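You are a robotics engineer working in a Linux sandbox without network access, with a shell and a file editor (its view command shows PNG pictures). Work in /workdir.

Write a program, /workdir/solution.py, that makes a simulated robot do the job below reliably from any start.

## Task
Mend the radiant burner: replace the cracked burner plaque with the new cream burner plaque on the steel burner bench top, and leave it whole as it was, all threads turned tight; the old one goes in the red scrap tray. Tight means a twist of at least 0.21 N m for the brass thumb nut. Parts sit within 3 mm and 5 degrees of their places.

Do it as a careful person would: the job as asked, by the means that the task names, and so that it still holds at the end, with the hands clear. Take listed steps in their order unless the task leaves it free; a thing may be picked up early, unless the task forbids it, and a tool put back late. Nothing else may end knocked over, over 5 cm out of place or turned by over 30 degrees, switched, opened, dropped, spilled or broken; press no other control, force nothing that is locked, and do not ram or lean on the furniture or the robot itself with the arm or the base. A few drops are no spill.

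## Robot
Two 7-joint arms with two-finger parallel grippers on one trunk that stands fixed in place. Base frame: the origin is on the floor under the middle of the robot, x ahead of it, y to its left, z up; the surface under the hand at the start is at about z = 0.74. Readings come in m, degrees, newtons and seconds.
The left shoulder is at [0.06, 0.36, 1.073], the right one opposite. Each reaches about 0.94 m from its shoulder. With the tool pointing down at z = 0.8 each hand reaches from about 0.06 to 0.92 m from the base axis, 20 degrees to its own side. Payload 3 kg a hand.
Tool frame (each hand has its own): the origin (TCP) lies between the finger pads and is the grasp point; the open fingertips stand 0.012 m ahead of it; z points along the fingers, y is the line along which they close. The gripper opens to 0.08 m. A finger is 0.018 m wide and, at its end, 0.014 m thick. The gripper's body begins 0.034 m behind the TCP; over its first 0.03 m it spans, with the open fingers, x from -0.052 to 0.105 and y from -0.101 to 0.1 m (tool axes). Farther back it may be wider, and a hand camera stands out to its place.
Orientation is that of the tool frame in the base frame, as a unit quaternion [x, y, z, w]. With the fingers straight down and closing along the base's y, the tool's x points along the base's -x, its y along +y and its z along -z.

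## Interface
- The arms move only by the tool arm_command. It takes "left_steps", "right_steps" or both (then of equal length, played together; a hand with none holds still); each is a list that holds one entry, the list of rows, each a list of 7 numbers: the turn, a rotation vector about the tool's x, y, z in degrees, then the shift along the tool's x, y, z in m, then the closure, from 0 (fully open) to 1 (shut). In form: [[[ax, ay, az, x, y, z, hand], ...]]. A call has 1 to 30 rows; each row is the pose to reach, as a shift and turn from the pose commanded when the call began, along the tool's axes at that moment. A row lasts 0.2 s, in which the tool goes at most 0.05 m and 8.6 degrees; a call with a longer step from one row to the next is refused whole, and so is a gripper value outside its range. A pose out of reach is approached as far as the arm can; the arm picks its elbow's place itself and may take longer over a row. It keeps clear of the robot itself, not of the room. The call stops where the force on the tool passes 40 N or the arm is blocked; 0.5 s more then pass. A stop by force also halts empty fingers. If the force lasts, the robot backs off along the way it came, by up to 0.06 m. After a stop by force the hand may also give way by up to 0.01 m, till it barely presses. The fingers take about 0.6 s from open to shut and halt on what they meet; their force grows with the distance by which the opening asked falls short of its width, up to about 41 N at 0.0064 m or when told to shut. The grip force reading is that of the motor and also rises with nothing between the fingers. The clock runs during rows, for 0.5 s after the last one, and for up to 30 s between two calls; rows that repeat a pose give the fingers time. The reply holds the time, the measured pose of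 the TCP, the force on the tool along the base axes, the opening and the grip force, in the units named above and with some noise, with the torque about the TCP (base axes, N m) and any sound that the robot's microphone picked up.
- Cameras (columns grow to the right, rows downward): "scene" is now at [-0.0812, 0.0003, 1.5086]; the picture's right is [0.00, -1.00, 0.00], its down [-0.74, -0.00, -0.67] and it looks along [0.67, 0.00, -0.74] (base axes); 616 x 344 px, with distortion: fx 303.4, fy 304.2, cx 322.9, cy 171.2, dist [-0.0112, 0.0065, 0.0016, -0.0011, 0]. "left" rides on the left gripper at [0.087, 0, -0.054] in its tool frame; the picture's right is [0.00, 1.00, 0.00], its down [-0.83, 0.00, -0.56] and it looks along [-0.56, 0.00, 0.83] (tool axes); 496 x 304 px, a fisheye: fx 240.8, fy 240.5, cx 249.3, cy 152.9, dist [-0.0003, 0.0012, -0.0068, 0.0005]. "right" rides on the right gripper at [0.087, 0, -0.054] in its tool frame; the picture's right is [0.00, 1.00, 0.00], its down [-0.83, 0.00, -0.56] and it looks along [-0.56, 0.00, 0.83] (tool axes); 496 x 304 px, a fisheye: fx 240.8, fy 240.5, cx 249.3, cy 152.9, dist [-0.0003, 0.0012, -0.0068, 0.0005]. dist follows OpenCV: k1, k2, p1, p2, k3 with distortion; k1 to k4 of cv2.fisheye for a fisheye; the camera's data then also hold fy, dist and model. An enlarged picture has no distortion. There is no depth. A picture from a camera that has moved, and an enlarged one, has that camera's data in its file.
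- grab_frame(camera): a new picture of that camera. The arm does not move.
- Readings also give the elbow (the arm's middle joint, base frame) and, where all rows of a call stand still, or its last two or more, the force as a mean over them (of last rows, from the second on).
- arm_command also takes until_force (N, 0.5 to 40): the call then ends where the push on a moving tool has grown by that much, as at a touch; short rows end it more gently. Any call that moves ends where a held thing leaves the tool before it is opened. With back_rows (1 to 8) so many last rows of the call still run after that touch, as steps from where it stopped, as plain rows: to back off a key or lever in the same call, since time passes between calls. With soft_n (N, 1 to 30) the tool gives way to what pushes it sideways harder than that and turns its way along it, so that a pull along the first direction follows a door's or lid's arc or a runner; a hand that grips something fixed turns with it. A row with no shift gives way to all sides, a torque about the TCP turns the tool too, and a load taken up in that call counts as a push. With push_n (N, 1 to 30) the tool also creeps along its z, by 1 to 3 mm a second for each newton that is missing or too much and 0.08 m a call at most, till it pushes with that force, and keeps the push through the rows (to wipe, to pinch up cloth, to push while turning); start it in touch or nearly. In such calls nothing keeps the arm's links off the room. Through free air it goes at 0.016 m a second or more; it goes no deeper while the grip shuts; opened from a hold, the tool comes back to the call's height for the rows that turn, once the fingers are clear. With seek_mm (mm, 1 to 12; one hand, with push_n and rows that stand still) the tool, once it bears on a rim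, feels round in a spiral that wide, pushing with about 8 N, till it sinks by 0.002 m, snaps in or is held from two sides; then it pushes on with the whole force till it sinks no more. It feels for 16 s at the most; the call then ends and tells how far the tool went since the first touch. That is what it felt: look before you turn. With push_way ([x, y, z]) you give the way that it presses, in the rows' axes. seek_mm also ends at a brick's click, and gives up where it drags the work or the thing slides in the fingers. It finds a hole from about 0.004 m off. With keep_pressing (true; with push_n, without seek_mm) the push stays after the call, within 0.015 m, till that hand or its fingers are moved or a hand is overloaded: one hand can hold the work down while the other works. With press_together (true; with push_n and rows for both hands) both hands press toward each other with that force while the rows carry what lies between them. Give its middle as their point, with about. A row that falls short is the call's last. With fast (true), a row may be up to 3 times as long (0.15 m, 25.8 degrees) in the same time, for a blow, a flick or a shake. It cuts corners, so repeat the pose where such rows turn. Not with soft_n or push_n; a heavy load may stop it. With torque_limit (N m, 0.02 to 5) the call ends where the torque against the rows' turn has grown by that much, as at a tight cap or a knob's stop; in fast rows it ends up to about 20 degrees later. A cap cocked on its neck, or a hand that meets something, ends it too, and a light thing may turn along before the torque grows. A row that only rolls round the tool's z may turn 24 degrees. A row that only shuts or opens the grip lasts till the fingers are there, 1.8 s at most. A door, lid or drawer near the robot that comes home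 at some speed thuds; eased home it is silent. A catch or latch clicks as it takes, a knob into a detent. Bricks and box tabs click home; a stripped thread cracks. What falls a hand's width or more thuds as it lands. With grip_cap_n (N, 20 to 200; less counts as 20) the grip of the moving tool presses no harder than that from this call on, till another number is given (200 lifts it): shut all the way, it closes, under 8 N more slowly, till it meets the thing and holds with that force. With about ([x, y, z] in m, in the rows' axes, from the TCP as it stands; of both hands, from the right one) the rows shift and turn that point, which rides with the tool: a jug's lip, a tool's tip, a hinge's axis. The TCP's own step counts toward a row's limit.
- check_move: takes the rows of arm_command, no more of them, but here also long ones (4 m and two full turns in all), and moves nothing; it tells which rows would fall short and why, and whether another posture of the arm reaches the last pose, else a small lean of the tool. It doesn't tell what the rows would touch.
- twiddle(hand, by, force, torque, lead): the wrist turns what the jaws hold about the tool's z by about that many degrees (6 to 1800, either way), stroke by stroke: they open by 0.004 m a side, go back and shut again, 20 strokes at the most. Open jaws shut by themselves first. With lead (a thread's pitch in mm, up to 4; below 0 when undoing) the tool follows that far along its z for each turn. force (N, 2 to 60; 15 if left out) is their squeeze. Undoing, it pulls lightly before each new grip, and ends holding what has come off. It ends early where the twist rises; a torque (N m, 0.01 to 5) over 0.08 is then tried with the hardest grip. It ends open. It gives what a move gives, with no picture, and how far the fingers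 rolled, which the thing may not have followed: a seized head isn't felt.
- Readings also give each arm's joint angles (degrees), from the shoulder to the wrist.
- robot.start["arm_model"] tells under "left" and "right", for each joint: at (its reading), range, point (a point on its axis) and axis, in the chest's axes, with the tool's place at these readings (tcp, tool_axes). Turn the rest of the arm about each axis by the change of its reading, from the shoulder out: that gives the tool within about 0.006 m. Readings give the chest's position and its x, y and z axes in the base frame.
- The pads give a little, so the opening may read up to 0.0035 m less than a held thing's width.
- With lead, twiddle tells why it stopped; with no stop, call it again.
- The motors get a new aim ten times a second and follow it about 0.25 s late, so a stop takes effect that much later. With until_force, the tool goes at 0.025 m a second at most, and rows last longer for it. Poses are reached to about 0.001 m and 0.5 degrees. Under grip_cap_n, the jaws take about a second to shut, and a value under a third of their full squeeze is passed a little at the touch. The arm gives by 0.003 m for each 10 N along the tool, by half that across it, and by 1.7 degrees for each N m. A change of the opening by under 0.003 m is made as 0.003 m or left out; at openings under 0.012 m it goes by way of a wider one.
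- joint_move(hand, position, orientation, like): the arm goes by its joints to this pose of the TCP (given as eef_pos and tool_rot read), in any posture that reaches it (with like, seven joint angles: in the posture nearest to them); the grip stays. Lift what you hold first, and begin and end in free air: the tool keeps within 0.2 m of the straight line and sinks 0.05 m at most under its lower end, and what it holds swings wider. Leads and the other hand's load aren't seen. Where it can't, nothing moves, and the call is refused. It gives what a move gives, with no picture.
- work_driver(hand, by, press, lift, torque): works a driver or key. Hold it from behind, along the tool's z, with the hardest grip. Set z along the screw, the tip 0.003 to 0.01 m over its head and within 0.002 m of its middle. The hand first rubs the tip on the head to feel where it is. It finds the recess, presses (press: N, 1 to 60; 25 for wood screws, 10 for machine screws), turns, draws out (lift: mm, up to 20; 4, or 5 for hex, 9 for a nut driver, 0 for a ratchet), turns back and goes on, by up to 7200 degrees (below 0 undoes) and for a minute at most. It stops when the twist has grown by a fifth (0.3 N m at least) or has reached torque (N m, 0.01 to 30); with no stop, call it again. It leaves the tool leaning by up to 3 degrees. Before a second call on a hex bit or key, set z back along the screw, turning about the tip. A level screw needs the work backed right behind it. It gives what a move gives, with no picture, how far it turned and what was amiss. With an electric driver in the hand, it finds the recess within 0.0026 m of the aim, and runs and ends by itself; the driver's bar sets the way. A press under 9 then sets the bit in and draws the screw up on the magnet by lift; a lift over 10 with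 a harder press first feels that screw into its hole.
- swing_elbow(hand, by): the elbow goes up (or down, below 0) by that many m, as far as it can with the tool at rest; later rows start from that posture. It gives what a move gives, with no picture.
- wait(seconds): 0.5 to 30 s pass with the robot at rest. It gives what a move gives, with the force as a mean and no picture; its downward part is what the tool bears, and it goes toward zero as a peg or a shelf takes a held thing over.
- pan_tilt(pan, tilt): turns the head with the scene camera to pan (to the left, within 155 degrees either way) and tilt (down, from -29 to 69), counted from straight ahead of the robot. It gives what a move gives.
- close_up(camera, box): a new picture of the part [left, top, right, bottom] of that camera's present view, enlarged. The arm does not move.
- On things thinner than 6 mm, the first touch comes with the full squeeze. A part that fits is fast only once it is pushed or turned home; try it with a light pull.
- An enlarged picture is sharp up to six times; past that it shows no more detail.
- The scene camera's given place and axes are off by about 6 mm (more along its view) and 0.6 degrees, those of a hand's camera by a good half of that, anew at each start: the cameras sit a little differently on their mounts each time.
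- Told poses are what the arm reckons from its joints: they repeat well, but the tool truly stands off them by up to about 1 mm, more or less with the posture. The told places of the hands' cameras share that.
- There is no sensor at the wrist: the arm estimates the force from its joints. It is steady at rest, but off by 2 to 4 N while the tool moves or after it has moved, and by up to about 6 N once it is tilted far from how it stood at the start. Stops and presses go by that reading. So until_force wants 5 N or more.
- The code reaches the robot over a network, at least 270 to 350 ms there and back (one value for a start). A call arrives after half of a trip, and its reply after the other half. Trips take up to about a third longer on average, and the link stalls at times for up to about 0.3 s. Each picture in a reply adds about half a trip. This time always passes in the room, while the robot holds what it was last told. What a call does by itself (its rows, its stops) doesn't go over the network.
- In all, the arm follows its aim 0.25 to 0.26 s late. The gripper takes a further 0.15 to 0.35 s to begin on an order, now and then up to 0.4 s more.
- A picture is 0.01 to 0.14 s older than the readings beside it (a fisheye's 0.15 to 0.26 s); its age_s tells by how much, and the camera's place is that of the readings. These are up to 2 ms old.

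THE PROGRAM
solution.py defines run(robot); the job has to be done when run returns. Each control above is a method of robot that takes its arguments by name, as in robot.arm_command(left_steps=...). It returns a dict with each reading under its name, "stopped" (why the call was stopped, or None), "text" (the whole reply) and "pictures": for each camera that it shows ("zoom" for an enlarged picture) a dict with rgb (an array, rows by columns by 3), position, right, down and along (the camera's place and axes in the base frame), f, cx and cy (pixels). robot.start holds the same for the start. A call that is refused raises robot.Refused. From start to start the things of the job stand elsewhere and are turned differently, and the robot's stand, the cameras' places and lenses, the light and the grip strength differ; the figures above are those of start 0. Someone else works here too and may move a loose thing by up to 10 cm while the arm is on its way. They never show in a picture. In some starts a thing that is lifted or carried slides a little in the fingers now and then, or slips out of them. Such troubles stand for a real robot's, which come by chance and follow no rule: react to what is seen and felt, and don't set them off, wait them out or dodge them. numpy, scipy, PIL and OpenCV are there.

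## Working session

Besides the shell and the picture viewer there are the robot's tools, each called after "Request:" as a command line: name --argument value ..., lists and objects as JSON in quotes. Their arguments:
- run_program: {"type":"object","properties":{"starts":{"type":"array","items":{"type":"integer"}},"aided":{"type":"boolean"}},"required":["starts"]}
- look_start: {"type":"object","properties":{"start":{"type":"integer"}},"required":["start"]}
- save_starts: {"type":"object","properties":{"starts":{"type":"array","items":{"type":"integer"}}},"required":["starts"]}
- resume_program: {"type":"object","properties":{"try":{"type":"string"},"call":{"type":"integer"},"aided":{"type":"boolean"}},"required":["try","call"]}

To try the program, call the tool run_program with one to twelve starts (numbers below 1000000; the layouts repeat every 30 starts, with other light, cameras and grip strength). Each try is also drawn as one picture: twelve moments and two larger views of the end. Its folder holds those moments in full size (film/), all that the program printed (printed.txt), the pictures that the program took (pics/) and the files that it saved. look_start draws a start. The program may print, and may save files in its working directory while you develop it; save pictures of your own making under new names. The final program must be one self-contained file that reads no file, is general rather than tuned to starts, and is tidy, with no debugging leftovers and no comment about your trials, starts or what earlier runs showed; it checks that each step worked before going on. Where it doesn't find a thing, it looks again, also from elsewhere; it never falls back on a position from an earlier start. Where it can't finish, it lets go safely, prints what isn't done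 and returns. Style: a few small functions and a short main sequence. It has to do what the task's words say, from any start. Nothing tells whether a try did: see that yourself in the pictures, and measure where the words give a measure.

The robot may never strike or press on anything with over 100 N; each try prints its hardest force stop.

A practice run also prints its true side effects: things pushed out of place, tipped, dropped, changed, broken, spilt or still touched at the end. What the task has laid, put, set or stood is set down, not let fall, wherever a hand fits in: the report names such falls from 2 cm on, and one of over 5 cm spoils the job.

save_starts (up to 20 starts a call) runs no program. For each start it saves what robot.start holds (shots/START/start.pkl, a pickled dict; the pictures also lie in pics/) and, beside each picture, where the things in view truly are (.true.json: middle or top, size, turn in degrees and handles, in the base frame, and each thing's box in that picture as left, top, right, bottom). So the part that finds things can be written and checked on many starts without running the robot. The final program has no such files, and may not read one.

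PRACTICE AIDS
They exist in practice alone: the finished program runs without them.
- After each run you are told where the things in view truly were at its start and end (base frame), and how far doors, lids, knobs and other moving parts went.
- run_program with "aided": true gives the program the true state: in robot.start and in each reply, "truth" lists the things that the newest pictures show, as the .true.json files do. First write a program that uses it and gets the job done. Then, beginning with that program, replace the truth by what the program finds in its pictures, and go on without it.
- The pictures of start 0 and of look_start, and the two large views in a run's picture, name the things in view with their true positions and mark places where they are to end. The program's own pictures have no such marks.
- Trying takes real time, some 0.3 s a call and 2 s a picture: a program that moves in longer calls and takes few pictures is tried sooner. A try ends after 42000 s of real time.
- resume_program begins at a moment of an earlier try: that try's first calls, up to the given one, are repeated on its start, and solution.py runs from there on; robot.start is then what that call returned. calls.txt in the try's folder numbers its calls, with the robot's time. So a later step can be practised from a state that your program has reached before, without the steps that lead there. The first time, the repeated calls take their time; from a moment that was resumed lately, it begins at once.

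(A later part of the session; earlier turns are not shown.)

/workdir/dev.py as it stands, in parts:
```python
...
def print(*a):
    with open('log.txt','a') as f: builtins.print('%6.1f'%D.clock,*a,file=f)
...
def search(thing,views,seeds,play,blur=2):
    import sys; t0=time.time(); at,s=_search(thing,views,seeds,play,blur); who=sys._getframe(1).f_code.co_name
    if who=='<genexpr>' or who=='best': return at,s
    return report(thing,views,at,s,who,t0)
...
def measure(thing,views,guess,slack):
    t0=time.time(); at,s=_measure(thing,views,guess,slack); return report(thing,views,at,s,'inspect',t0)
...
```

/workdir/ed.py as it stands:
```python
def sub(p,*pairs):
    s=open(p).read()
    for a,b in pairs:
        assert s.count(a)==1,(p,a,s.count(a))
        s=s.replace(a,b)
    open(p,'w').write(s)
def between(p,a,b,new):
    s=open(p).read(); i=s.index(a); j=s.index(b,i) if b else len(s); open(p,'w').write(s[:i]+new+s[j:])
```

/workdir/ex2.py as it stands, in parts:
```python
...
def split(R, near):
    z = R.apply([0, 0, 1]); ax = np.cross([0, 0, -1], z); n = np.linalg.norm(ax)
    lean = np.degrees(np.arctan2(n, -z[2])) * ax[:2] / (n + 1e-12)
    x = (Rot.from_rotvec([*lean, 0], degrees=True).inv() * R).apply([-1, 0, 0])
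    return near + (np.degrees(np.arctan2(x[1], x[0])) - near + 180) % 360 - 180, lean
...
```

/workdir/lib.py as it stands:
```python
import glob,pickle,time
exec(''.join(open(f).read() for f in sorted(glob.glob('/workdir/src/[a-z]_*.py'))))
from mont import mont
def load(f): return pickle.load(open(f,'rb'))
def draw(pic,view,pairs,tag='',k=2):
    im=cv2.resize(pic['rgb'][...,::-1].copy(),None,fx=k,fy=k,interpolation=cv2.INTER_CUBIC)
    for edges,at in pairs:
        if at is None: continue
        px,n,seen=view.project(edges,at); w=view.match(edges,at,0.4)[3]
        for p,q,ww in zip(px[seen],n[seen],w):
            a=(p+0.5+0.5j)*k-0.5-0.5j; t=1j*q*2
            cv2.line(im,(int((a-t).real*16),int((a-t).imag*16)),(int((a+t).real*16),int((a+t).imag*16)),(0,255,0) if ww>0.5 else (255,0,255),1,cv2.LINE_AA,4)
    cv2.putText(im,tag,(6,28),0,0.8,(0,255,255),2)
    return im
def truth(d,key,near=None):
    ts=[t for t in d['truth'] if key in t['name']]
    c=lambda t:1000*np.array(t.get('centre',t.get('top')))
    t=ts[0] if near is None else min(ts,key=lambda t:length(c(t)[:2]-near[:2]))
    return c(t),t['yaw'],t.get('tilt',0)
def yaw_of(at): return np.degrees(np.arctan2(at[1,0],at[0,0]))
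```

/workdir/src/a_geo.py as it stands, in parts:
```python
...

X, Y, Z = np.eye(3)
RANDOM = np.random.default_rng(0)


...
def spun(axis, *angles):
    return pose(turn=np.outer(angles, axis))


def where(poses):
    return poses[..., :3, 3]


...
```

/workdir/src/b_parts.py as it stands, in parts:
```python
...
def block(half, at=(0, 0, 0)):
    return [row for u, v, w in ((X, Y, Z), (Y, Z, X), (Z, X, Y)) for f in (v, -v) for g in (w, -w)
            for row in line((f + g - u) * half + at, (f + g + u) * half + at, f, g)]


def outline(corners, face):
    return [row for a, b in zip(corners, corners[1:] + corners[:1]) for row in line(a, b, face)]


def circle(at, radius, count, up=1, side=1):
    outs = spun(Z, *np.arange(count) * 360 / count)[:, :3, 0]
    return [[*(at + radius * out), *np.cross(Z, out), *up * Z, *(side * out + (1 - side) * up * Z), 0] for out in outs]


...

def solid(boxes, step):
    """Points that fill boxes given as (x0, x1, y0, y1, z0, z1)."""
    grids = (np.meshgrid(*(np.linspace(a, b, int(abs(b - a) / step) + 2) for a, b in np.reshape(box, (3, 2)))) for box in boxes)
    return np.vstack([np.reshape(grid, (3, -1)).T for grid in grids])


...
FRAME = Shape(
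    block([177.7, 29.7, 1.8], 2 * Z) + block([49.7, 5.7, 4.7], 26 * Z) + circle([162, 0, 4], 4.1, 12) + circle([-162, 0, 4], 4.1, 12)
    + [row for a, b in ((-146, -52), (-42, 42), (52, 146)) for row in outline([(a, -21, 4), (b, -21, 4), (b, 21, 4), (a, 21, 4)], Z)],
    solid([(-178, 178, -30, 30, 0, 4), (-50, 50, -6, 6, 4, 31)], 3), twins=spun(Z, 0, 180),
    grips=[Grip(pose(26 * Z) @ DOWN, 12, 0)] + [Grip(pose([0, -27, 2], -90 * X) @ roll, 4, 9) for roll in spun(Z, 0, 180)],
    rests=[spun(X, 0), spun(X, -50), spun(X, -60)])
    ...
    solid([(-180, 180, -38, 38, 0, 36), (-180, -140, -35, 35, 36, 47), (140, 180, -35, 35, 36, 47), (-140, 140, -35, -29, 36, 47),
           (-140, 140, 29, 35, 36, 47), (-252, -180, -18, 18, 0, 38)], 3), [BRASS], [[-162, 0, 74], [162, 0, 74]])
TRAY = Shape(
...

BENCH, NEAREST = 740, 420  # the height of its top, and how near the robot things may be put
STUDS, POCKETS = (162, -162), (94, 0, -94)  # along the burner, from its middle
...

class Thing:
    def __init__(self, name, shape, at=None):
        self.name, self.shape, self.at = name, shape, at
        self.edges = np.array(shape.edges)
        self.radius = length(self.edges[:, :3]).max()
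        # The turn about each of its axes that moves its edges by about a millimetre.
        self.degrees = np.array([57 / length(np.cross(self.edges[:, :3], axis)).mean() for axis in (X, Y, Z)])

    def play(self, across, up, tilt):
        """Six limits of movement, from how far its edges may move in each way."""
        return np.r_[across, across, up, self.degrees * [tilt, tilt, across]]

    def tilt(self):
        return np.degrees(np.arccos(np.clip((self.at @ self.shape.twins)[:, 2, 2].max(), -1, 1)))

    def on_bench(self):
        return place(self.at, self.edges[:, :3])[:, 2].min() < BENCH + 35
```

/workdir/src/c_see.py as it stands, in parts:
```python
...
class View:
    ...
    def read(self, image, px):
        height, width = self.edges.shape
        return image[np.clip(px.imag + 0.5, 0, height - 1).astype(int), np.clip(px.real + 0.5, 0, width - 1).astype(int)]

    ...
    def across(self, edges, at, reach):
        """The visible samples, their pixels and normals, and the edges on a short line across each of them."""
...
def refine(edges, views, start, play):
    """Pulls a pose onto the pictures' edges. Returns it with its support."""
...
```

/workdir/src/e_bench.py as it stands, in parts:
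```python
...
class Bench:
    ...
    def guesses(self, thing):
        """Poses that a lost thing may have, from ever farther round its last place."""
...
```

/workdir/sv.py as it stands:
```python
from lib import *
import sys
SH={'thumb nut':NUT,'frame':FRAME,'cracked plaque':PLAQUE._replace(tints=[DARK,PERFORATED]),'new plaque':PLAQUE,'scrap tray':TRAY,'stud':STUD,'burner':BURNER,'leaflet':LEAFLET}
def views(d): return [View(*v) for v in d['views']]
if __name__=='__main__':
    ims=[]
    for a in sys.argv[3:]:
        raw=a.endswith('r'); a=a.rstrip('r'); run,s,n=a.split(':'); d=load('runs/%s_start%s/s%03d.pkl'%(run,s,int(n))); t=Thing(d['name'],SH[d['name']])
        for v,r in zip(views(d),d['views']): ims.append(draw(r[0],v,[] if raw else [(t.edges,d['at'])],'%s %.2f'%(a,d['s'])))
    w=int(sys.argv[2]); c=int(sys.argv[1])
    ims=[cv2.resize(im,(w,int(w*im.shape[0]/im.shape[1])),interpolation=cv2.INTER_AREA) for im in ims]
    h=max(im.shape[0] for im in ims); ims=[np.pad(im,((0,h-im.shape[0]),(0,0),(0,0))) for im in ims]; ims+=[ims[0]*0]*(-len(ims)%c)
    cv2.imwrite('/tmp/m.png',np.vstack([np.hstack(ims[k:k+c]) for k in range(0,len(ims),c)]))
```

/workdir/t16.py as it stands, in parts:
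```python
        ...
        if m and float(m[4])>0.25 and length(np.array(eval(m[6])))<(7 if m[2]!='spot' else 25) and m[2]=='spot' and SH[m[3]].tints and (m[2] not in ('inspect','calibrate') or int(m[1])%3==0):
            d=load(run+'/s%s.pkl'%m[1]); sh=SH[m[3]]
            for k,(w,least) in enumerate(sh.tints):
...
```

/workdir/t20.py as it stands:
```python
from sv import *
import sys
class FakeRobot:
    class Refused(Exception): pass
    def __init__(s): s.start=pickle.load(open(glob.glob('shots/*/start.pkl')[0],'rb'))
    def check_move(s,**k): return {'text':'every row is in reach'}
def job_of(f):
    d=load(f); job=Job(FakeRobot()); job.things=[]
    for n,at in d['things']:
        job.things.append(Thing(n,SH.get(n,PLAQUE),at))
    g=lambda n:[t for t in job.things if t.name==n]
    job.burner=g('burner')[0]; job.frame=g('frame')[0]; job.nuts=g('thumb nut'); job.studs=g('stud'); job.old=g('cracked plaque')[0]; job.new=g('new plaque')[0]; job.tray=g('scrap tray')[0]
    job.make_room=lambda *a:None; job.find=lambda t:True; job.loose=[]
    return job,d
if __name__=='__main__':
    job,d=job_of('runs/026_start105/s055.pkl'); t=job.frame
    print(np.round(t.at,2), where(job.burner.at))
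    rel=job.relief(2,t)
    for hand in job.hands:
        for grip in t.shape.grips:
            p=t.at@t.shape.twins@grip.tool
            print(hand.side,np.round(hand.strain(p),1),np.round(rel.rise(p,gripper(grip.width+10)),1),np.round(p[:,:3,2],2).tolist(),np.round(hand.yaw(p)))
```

View /tmp/m.png

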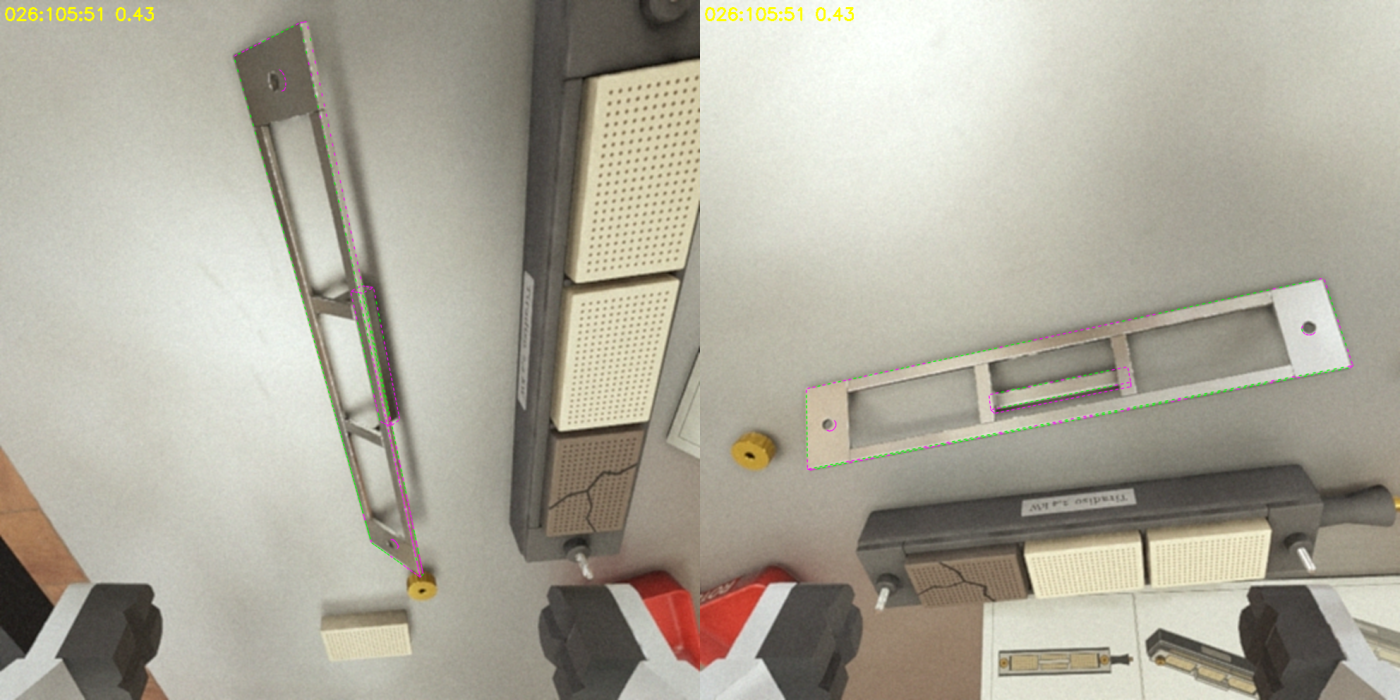

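```bash
cd /workdir && sed -n 111,200p runs/026_start105/log.txt | grep -v "JM\|inspect scrap\|inspect new\|inspect thumb" | cut -c1-150 | head -50; grep -n -A22 "INJECT thumb" runs/026_start107/log.txt | grep -v "JM" | cut -c1-150 | tail -24
```

```text
1155.5 PLAN frame None
1155.5 PLAN frame None
1155.5 PLAN frame None
1167.3    | l until=7 [555.9,41.4,795.3] F [1.0,-2.0,-0.0] Tz 0.26 stop r 15: TOUCH
1172.9 DRAG frame [582.3,63.7,767.2]
1172.9 Trying again: there was no way to take hold of the frame.
1185.7   S066 inspect frame 0.07 [575.4,55.2,760.6] yaw -80.6 tilt 0.0 | err [5.4,2.2,21.1] yaw -84.0 tilt 132 1s
1196.2   S067 near frame 0.20 [724.3,42.4,796.5] yaw 89.9 tilt 13.1 | err [150.8,-10.7,56.6] yaw -84.0 tilt 132 4s
1196.2   S068 near frame 0.03 [582.4,58.7,765.5] yaw -84.2 tilt 130.5 | err [0.7,4.5,0.4] yaw -84.0 tilt 132 3s
1213.6   S069 inspect frame 0.26 [729.0,33.8,794.7] yaw 90.2 tilt 0.0 | err [159.0,-19.2,55.2] yaw -84.0 tilt 132 1s
1231.5   S070 near frame 0.24 [727.6,-90.7,798.0] yaw -89.9 tilt 14.3 | err [153.8,-143.5,58.1] yaw -84.0 tilt 132 4s
1231.5   S071 near frame 0.15 [583.7,56.3,767.4] yaw -84.3 tilt 131.7 | err [2.2,2.4,2.1] yaw -84.0 tilt 132 5s
1261.8   S072 inspect frame 0.15 [730.1,-86.8,786.1] yaw -89.7 tilt 0.0 | err [160.1,-139.8,46.6] yaw -84.0 tilt 132 1s
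1280.0   S073 inspect frame 0.24 [582.6,55.1,766.3] yaw -84.1 tilt 130.2 | err [0.8,0.9,1.3] yaw -84.0 tilt 132 1s
1289.1   S074 guesses frame 0.15 [211.0,214.6,739.8] yaw -88.8 tilt 7.9 | err [-360.8,160.6,0.2] yaw -84.0 tilt 132 1s
1301.6   S075 near frame 0.10 [261.0,313.1,738.0] yaw -92.5 tilt 9.0 | err [-306.6,260.4,-1.7] yaw -84.0 tilt 132 6s
1301.6   S076 near frame 0.07 [272.8,354.2,769.7] yaw -89.6 tilt 119.6 | err [-310.7,301.1,7.0] yaw -84.0 tilt 132 5s
1301.6   S077 guesses frame 0.09 [282.5,-209.2,775.8] yaw -88.4 tilt 115.3 | err [-301.5,-262.0,14.2] yaw -84.0 tilt 132 1s
1335.4   S078 near frame 0.03 [133.8,-293.8,742.7] yaw 90.2 tilt 5.2 | err [-434.8,-346.4,3.2] yaw -84.0 tilt 132 3s
1335.4   S079 near frame 0.06 [280.7,-352.0,770.8] yaw -90.0 tilt 106.8 | err [-304.1,-405.0,11.3] yaw -84.0 tilt 132 3s
1360.6   S080 near frame 0.24 [729.3,-58.7,794.1] yaw 90.7 tilt 6.7 | err [160.9,-110.8,54.5] yaw -84.0 tilt 132 5s
1360.6   S081 near frame 0.02 [759.4,105.9,811.7] yaw -88.3 tilt 80.8 | err [204.7,52.9,59.2] yaw -84.0 tilt 132 3s
1391.8   S082 inspect frame 0.20 [727.9,-62.3,791.7] yaw 89.9 tilt 0.0 | err [157.9,-115.3,52.2] yaw -84.0 tilt 132 1s
1410.9   S083 near frame 0.03 [825.7,135.7,781.4] yaw -92.2 tilt 32.2 | err [247.4,82.4,39.6] yaw -84.0 tilt 132 3s
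1410.9   S084 near frame 0.08 [791.3,174.4,785.0] yaw -101.6 tilt 134.3 | err [210.2,122.4,19.2] yaw -84.0 tilt 132 3s
1426.8   S085 near frame 0.06 [612.4,139.4,748.5] yaw 94.0 tilt 6.7 | err [44.2,86.7,8.9] yaw -84.0 tilt 132 3s
1426.8   S086 near frame 0.00 [545.5,125.2,856.7] yaw 0.3 tilt 38.8 | err [-14.8,72.2,113.8] yaw -84.0 tilt 132 4s
1443.4   S087 near frame 0.10 [258.8,55.4,732.8] yaw -89.7 tilt 7.2 | err [-313.2,2.4,-6.8] yaw -84.0 tilt 132 3s
1443.4   S088 near frame 0.05 [513.7,82.4,837.3] yaw -51.2 tilt 51.9 | err [-44.2,31.1,91.8] yaw -84.0 tilt 132 4s
1478.2   S089 near frame 0.01 [629.4,31.8,739.6] yaw -85.4 tilt 3.5 | err [59.4,-20.3,0.1] yaw -84.0 tilt 132 3s
1478.2   S090 near frame 0.13 [627.8,-83.0,778.4] yaw -96.1 tilt 49.8 | err [69.7,-135.6,33.4] yaw -84.0 tilt 132 3s
1495.2   S091 inspect frame 0.04 [639.1,-74.6,783.2] yaw -103.5 tilt 0.0 | err [69.1,-127.6,43.7] yaw -84.0 tilt 132 1s
1506.8   S092 near frame 0.28 [720.2,41.2,795.8] yaw 92.1 tilt 7.2 | err [148.4,-12.4,56.2] yaw -84.0 tilt 132 4s
1506.8   S093 near frame 0.01 [659.4,48.2,781.7] yaw -87.7 tilt 78.3 | err [104.5,-4.4,29.9] yaw -84.0 tilt 132 5s
1533.3   S094 inspect frame 0.25 [727.0,41.3,799.8] yaw 90.2 tilt 0.0 | err [157.0,-11.7,60.3] yaw -84.0 tilt 132 1s
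1543.5   S095 inspect frame 0.07 [596.8,55.8,768.7] yaw -84.2 tilt 0.0 | err [26.8,2.8,29.2] yaw -84.0 tilt 132 1s
1555.3   S096 near frame 0.21 [717.6,47.7,797.6] yaw -88.5 tilt 3.2 | err [146.9,-5.7,58.1] yaw -84.0 tilt 132 4s
1555.3   S097 near frame 0.17 [583.2,54.4,764.7] yaw -84.0 tilt 130.4 | err [1.5,0.3,-0.3] yaw -84.0 tilt 132 3s
1574.2   S098 inspect frame 0.27 [721.2,42.0,801.7] yaw -90.3 tilt 6.5 | err [152.1,-12.5,62.1] yaw -84.0 tilt 132 1s
1584.3   S099 inspect frame 0.19 [584.6,55.1,762.5] yaw -85.0 tilt 129.4 | err [2.7,0.8,-2.4] yaw -84.0 tilt 132 2s
1602.9   S100 near frame 0.23 [728.3,-88.2,788.8] yaw -89.8 tilt 4.2 | err [157.2,-141.3,49.3] yaw -84.0 tilt 132 4s
1602.9   S101 near frame 0.28 [580.7,54.2,764.6] yaw -84.2 tilt 48.4 | err [22.3,2.3,19.9] yaw -84.0 tilt 132 3s
1624.3   S102 inspect frame 0.21 [579.6,54.8,763.3] yaw -84.2 tilt 49.2 | err [21.2,3.0,18.4] yaw -84.0 tilt 132 1s
1644.4   S103 inspect frame 0.15 [729.2,-92.7,788.5] yaw -90.0 tilt 0.0 | err [159.2,-145.7,49.0] yaw -84.0 tilt 132 1s
1655.6   S104 guesses frame 0.18 [210.6,-15.3,739.8] yaw -90.0 tilt 13.3 | err [-363.0,-68.7,-0.1] yaw -84.0 tilt 132 1s
1683.5   S105 near frame 0.08 [259.4,-139.6,739.0] yaw -87.2 tilt 13.8 | err [-306.9,-193.1,-0.9] yaw -84.0 tilt 132 3s
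1683.5   S106 near frame 0.19 [268.5,-0.5,766.8] yaw -90.1 tilt 128.5 | err [-313.6,-53.5,2.2] yaw -84.0 tilt 132 4s
1710.6   S107 inspect frame 0.09 [262.0,5.0,767.1] yaw -90.3 tilt 0.0 | err [-308.0,-48.0,27.6] yaw -84.0 tilt 132 1s
1710.6   S108 guesses frame 0.19 [288.2,-52.8,768.2] yaw -88.2 tilt 115.9 | err [-295.8,-105.7,6.4] yaw -84.0 tilt 132 1s
1734.1   S109 near frame 0.14 [240.9,7.2,742.8] yaw -89.4 tilt 2.5 | err [-328.4,-46.0,3.3] yaw -84.0 tilt 132 2s
62- 555.6 STEP park thumb nut True real 480
63- 568.0   S040 inspect thumb nut 0.58 [774.9,300.6,813.5] yaw -74.1 tilt 0.0 | err [-0.1,-0.4,-0.5] yaw -90.0 tilt 0 2s
64- 722.5    | l until=7 [774.1,300.8,824.5] F [-1.0,-1.0,-0.0] Tz -0.08 stop r 3: TOUCH
--
75: 815.1 INJECT thumb nut [689.0,370.0,850.0]
76- 818.8 Trying again: the thumb nut slipped out of the fingers.
77- 829.1   S046 inspect thumb nut 0.00 none 0s
78- 839.2   S047 near thumb nut 0.38 [756.0,392.9,745.3] yaw 24.9 tilt 7.2 | err [1.0,0.2,-6.6] yaw 176.0 tilt 180 0s
79- 839.2   S048 near thumb nut 0.41 [755.0,392.6,746.5] yaw -133.0 tilt 177.7 | err [-0.1,-0.5,0.5] yaw 176.0 tilt 180 0s
80- 853.1   S049 inspect thumb nut 0.69 [755.0,392.6,746.2] yaw -100.5 tilt 180.0 | err [-0.0,-0.4,0.2] yaw 176.0 tilt 180 3s
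82- 876.8   S050 inspect scrap tray 0.62 [826.8,-179.9,739.0] yaw 81.0 tilt 0.0 | err [0.8,-1.9,-1.0] yaw -99.0 tilt None 2s
83- 888.2   S051 inspect new plaque 0.66 [656.0,-48.6,749.1] yaw 58.4 tilt 0.0 | err [0.0,-0.6,0.1] yaw -122.0 tilt 0 1s
84- 912.3   S052 inspect thumb nut 0.62 [573.0,1.7,752.0] yaw 59.7 tilt 0.0 | err [0.0,-0.3,0.0] yaw -56.0 tilt 0 5s
85- 912.3 PLAN thumb nut None
86- 912.3 PLAN thumb nut None
87- 912.3 PLAN thumb nut None
88- 912.3 DRAG thumb nut [755.0,392.6,746.2]
89- 912.3 Trying again: there was no way to take hold of the thumb nut.
90- 929.7   S053 inspect thumb nut 0.59 [755.0,392.8,745.7] yaw -106.7 tilt 180.0 | err [0.0,-0.2,-0.3] yaw 176.0 tilt 180 2s
92- 953.4   S054 inspect scrap tray 0.58 [824.8,-179.3,738.9] yaw 80.7 tilt 0.0 | err [-1.2,-1.3,-1.1] yaw -99.0 tilt None 1s
93- 963.2   S055 inspect new plaque 0.62 [656.0,-48.7,748.9] yaw 58.4 tilt 0.0 | err [0.0,-0.7,-0.1] yaw -122.0 tilt 0 2s
95- 989.2   S056 inspect thumb nut 0.62 [573.1,1.5,751.8] yaw 77.5 tilt 0.0 | err [0.1,-0.5,-0.2] yaw -56.0 tilt 0 5s
96- 989.2 PLAN thumb nut None
97- 989.2 PLAN thumb nut None
```

```bash
cd /workdir && cat > t21.py <<'E'
import glob,re,collections,numpy as np
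S=collections.defaultdict(list)
for d in glob.glob('runs/02[2-6]_*'):
    for l in open(d+'/log.txt'):
        m=re.search(r'S(\d+) inspect (.*?) (-?\d\.\d\d) \[(.*?)\].*?tilt ([\d.]+) \| err \[(.*?)\] yaw \S+ tilt (\S+)',l)
        if m:
            e=np.abs(eval(m[6])).max(); S[m[2],e<5].append((float(m[3]),d.split('/')[1].replace('_start',':')+':'+m[1],m[7]))
for k in sorted(S):
    v=sorted(S[k]); print(k,len(v), np.percentile([a[0] for a in v],[0,2,10,50,90,98,100]).round(2)); print('    ',v[:7] if k[1] else v[-7:])
E
python t21.py; grep -n "^[0-9]* *8[56][0-9]\.\| 8[56][0-9]\." runs/026_start105/calls.txt | head -12 | cut -c1-150; head -3 runs/026_start105/calls.txt | cut -c1-200; python sv.py 2 700 026:107:49
```

```text
('cracked plaque', np.False_) 34 [0.05 0.05 0.07 0.29 0.36 0.37 0.38]
     [(0.35, '025:94:108', '19'), (0.35, '025:94:171', '19'), (0.36, '025:94:100', '19'), (0.36, '025:94:136', '19'), (0.36, '025:94:192', '19'), (0.37, '025:94:143', '19'), (0.38, '025:94:157', '19')]
('cracked plaque', np.True_) 77 [0.31 0.36 0.42 0.56 0.66 0.68 0.69]
     [(0.31, '022:73:046', '0'), (0.36, '025:92:055', '0'), (0.36, '025:92:058', '0'), (0.38, '022:77:046', '0'), (0.38, '026:104:058', '0'), (0.4, '025:91:051', '0'), (0.41, '022:77:050', '0')]
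('frame', np.False_) 34 [0.03 0.03 0.04 0.11 0.26 0.35 0.5 ]
     [(0.21, '026:105:102', '132'), (0.24, '026:102:048', '0'), (0.25, '026:105:094', '132'), (0.26, '026:105:069', '132'), (0.27, '026:105:098', '132'), (0.27, '026:105:125', '132'), (0.5, '026:103:097', '0')]
('frame', np.True_) 159 [0.19 0.36 0.43 0.5  0.55 0.58 0.59]
     [(0.19, '026:105:099', '132'), (0.24, '026:105:073', '132'), (0.36, '022:76:061', '0'), (0.36, '025:98:060', '19'), (0.38, '026:105:056', '132'), (0.39, '026:106:078', '0'), (0.4, '025:98:065', '18')]
('new plaque', np.False_) 16 [0.05 0.05 0.06 0.18 0.62 0.67 0.68]
     [(0.19, '026:108:097', '9'), (0.5, '025:96:079', '165'), (0.51, '026:103:084', '0'), (0.57, '026:103:075', '0'), (0.58, '026:103:080', '0'), (0.65, '026:102:071', '0'), (0.68, '026:102:077', '0')]
('new plaque', np.True_) 240 [0.33 0.46 0.5  0.59 0.67 0.7  0.72]
     [(0.33, '026:100:086', '0'), (0.34, '025:94:065', '0'), (0.42, '026:106:093', '0'), (0.44, '022:74:055', '0'), (0.46, '022:81:035', '0'), (0.46, '025:94:102', '0'), (0.46, '025:94:145', '0')]
('scrap tray', np.True_) 273 [0.48 0.51 0.55 0.61 0.66 0.68 0.69]
     [(0.48, '022:80:034', 'None'), (0.48, '025:94:165', 'None'), (0.49, '025:94:114', 'None'), (0.5, '025:94:109', 'None'), (0.5, '025:94:172', 'None'), (0.51, '025:94:163', 'None'), (0.51, '025:94:186', 'None')]
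('stud', np.False_) 4 [0.22 0.22 0.24 0.3  0.32 0.33 0.33]
     [(0.22, '022:80:081', '0'), (0.3, '022:80:077', '0'), (0.3, '022:80:087', '0'), (0.33, '022:80:091', '0')]
('stud', np.True_) 192 [0.24 0.27 0.35 0.4  0.45 0.47 0.53]
     [(0.24, '022:81:062', '0'), (0.25, '022:77:073', '0'), (0.26, '026:94:083', '0'), (0.27, '022:73:058', '0'), (0.27, '022:76:063', '0'), (0.27, '026:94:077', '0'), (0.31, '022:76:057', '0')]
('thumb nut', np.False_) 31 [0.1  0.13 0.17 0.42 0.6  0.64 0.66]
     [(0.56, '022:80:072', '180'), (0.56, '026:103:108', '0'), (0.58, '026:103:103', '0'), (0.6, '026:103:109', '0'), (0.62, '026:103:111', '0'), (0.62, '026:103:112', '0'), (0.66, '026:103:113', '0')]
('thumb nut', np.True_) 751 [0.19 0.33 0.54 0.58 0.62 0.65 0.7 ]
     [(0.19, '026:106:034', '90'), (0.2, '026:106:033', '90'), (0.21, '022:83:039', '90'), (0.21, '025:97:055', '90'), (0.22, '025:97:050', '90'), (0.22, '025:97:051', '90'), (0.22, '025:97:129', '90')]
388:388 850.0 s arm_command
389:389 851.8 s arm_command
390:390 853.9 s arm_command
391:391 855.2 s arm_command
392:392 857.4 s arm_command
393:393 858.8 s wait
394:394 861.2 s arm_command
395:395 864.2 s arm_command
396:396 867.3 s arm_command
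397:397 867.8 s close_up
1 3.4 s arm_command
2 5.0 s arm_command
3 6.5 s joint_move
```

View /tmp/m.png

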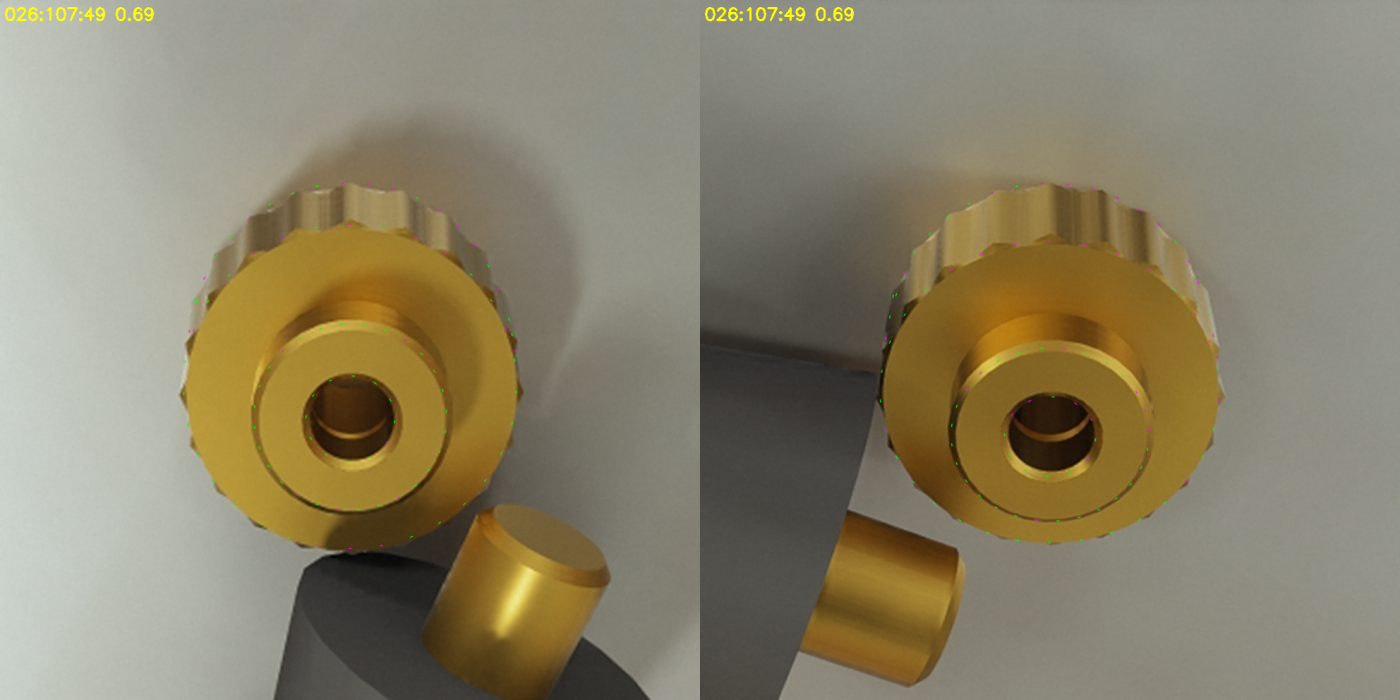

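```bash
cd /workdir && cp -r src src_026 && python - <<'E'
from ed import *
sub('src/b_parts.py',
("""    block([177.7, 29.7, 1.8], 2 * Z) + block([49.7, 5.7, 4.7], 26 * Z) + circle([162, 0, 4], 4.1, 12) + circle([-162, 0, 4], 4.1, 12)
    + [row for a, b in ((-146, -52), (-42, 42), (52, 146)) for row in outline([(a, -21, 4), (b, -21, 4), (b, 21, 4), (a, 21, 4)], Z)],
    solid([(-178, 178, -30, 30, 0, 4), (-50, 50, -6, 6, 4, 31)], 3), twins=spun(Z, 0, 180),""",
"""    block([177.7, 29.7, 1.8], 2 * Z) + block([49.7, 5.7, 4.7], 26 * Z) + openings(4, 1) + openings(0, -1),
    solid([(-178, 178, -30, 30, 0, 4), (-50, 50, -6, 6, 4, 31)], 3), sure=0.32, twins=spun(Z, 0, 180),"""),
("""def solid(boxes, step):""",
'''def openings(z, up):
    """The windows and stud holes in one face of the frame."""
    windows = [outline([(a, -21, z), (b, -21, z), (b, 21, z), (a, 21, z)], up * Z)
               for a, b in ((-146, -52), (-42, 42), (52, 146))]
    return sum(windows + [circle([x, 0, z], 4.1, 12, up, up > 0) for x in STUDS], [])


def solid(boxes, step):'''),
("""(-140, 140, 29, 35, 36, 47), (-252, -180, -18, 18, 0, 38)], 3)""","""(-140, 140, 29, 35, 36, 47), (-241, -180, -18, 18, 0, 38), (-255, -241, -5, 5, 0, 25)], 3)"""))
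s=open('src/b_parts.py').read(); i=s.index('BENCH, NEAREST'); j=s.index('\n\nclass Thing'); const=s[i:j]
open('src/b_parts.py','w').write(s[:i].rstrip('\n')+'\n'+s[j:])
sub('src/a_geo.py',("X, Y, Z = np.eye(3)\n",const+"\nX, Y, Z = np.eye(3)\n"))
E
cat > t22.py <<'E'
from sv import *
for n in (51,56,61,73,99,102,69,94,98,125):
    d=load('runs/026_start105/s%03d.pkl'%n); t=Thing('frame',FRAME); v=views(d)
    at,s=measure(t,v,d['at'],8); print(n,'%.2f -> %.2f'%(d['s'],s),where(at).round(1),np.degrees(np.arccos(at[2,2])).round(1))
from t20 import job_of
for n in (50,68,71,97,101):
    job,d=job_of('runs/026_start105/s%03d.pkl'%n); job.look=lambda *a,vs=iter(views(d)):next(vs)
    g=job.guesses(job.frame); print(n,d['s'].round(2),[(round(s,2),where(at).round(0).tolist(),round(np.degrees(np.arccos(at[2,2])))) for at,s in (next(g),next(g))])
E
python t22.py
```

```text
51 0.43 -> 0.54 [572.3  37.1 766.1] 131.1
56 0.38 -> 0.54 [565.7  39.1 766. ] 131.3
61 0.44 -> 0.50 [555.8  41.8 766.8] 131.7
73 0.24 -> 0.28 [582.9  55.  765.3] 130.5
99 0.19 -> 0.28 [583.1  54.6 766.1] 130.8
102 0.21 -> 0.22 [579.6  54.7 763. ] 49.2
69 0.26 -> 0.26 [729.1  33.7 794.2] 0.0
94 0.25 -> 0.27 [728.4  43.7 791.1] 0.0
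98 0.27 -> 0.28 [720.9  46.3 799.6] 0.0
125 0.27 -> 0.34 [732.1  41.1 782.7] 0.0
50 0.13 [(np.float64(0.27), [573.0, 36.0, 766.0], 131), (np.float64(0.13), [582.0, 43.0, 736.0], 8)]
68 0.03 [(np.float64(0.21), [724.0, 33.0, 797.0], 14), (np.float64(0.18), [583.0, 55.0, 766.0], 131)]
71 0.15 [(np.float64(0.36), [584.0, 55.0, 766.0], 132), (np.float64(0.24), [714.0, -84.0, 807.0], 3)]
97 0.17 [(np.float64(0.19), [721.0, 4.0, 796.0], 4), (np.float64(0.18), [583.0, 55.0, 766.0], 131)]
101 0.28 [(np.float64(0.28), [581.0, 54.0, 765.0], 49), (np.float64(0.21), [723.0, -54.0, 794.0], 1)]
```

```bash
cd /workdir && python sv.py 4 480 026:105:73 026:105:99 026:105:125 026:105:98
```

```text
(no output)
```

View /tmp/m.png

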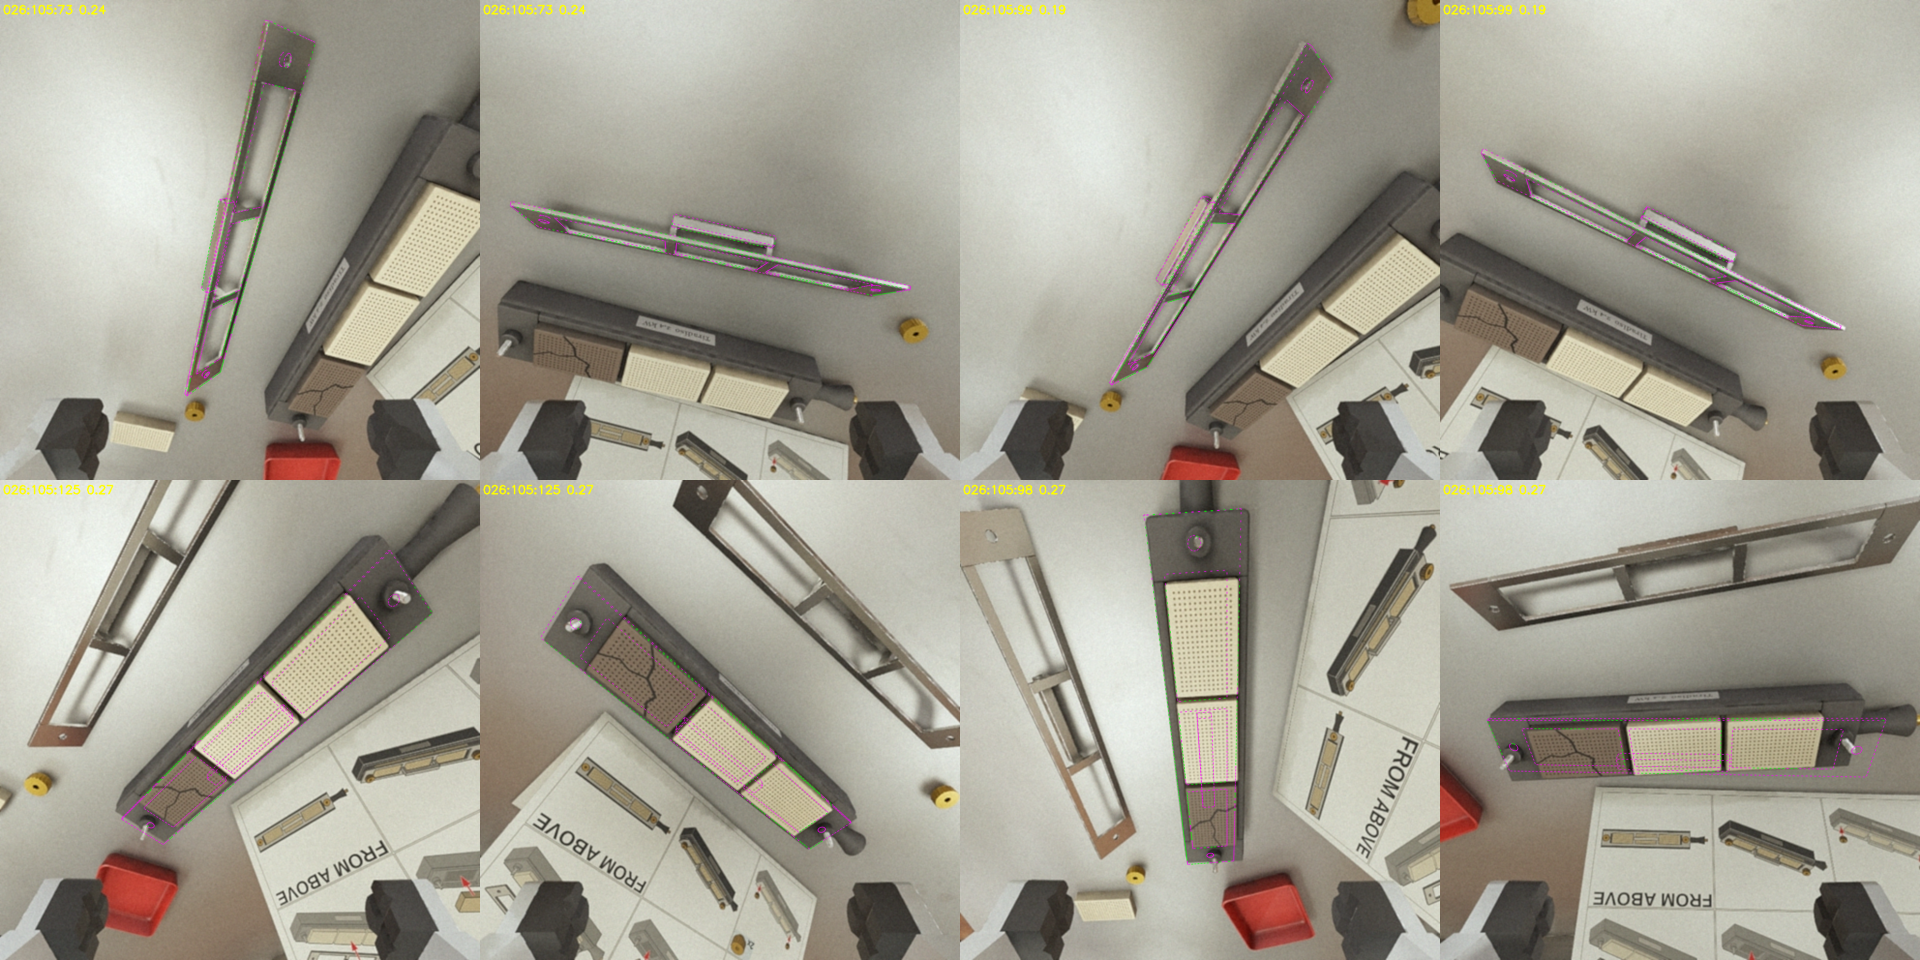

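```bash
cd /workdir && cat > t23.py <<'E'
from sv import *
import re
from multiprocessing import Pool
jobs=[]
for d in glob.glob('runs/02[2-6]_*'):
    for l in open(d+'/log.txt'):
        m=re.search(r'S(\d+) inspect frame (-?\d\.\d\d) \[(.*?)\].*?tilt ([\d.]+) \| err \[(.*?)\] yaw \S+ tilt (\S+)',l)
        if m: jobs.append((d+'/s%s.pkl'%m[1],np.abs(eval(m[5])).max()<5,m[6]))
def f(j):
    d=load(j[0]); t=Thing('frame',FRAME); out=[]; vs=views(d)
    at,s=refine(t.edges,vs,d['at'],t.play(1.5,1.5,1))
    for v in vs:
        p,_,normal,_,found,nearness=v.across(t.edges,at,0.4)
        hits=np.clip(2*((found.real-abs(found.imag))*nearness).max(1),0,1); k=p[:,2]>20
        out.append(hits[k].sum()/(k.sum()+3))
    return j[1],round(np.mean(out),2),round(s,2),j[2],j[0][5:].replace('_start',':')
with Pool(4) as p: R=p.map(f,jobs)
for ok in (True,False):
    v=sorted([r[1:] for r in R if r[0]==ok],key=lambda r:min(r[:2])); print(ok,np.percentile([r[0] for r in v],[0,2,10,50,90,100]))
    for r in (v[:8] if ok else v[-10:]): print('  ',*r)
E
python t23.py
```

```text
True [0.42  0.44  0.468 0.57  0.7   0.75 ]
   0.53 0.25 132 026:105/s073.pkl
   0.52 0.27 132 026:105/s099.pkl
   0.57 0.34 0 022:76/s061.pkl
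   0.66 0.36 19 025:98/s060.pkl
   0.47 0.39 0 026:106/s078.pkl
   0.67 0.4 18 025:98/s065.pkl
   0.68 0.4 0 022:77/s071.pkl
   0.55 0.4 0 026:100/s099.pkl
False [0.04   0.0664 0.093  0.22   0.39   0.52  ]
   0.13 0.27 132 026:105/s098.pkl
   0.39 0.14 0 022:78/s060.pkl
   0.33 0.14 3 025:94/s060.pkl
   0.17 0.15 0 025:98/s048.pkl
   0.35 0.15 0 025:95/s054.pkl
   0.2 0.25 132 026:105/s069.pkl
   0.21 0.21 132 026:105/s102.pkl
   0.22 0.23 132 026:105/s094.pkl
   0.36 0.24 0 026:102/s048.pkl
   0.52 0.48 0 026:103/s097.pkl
```

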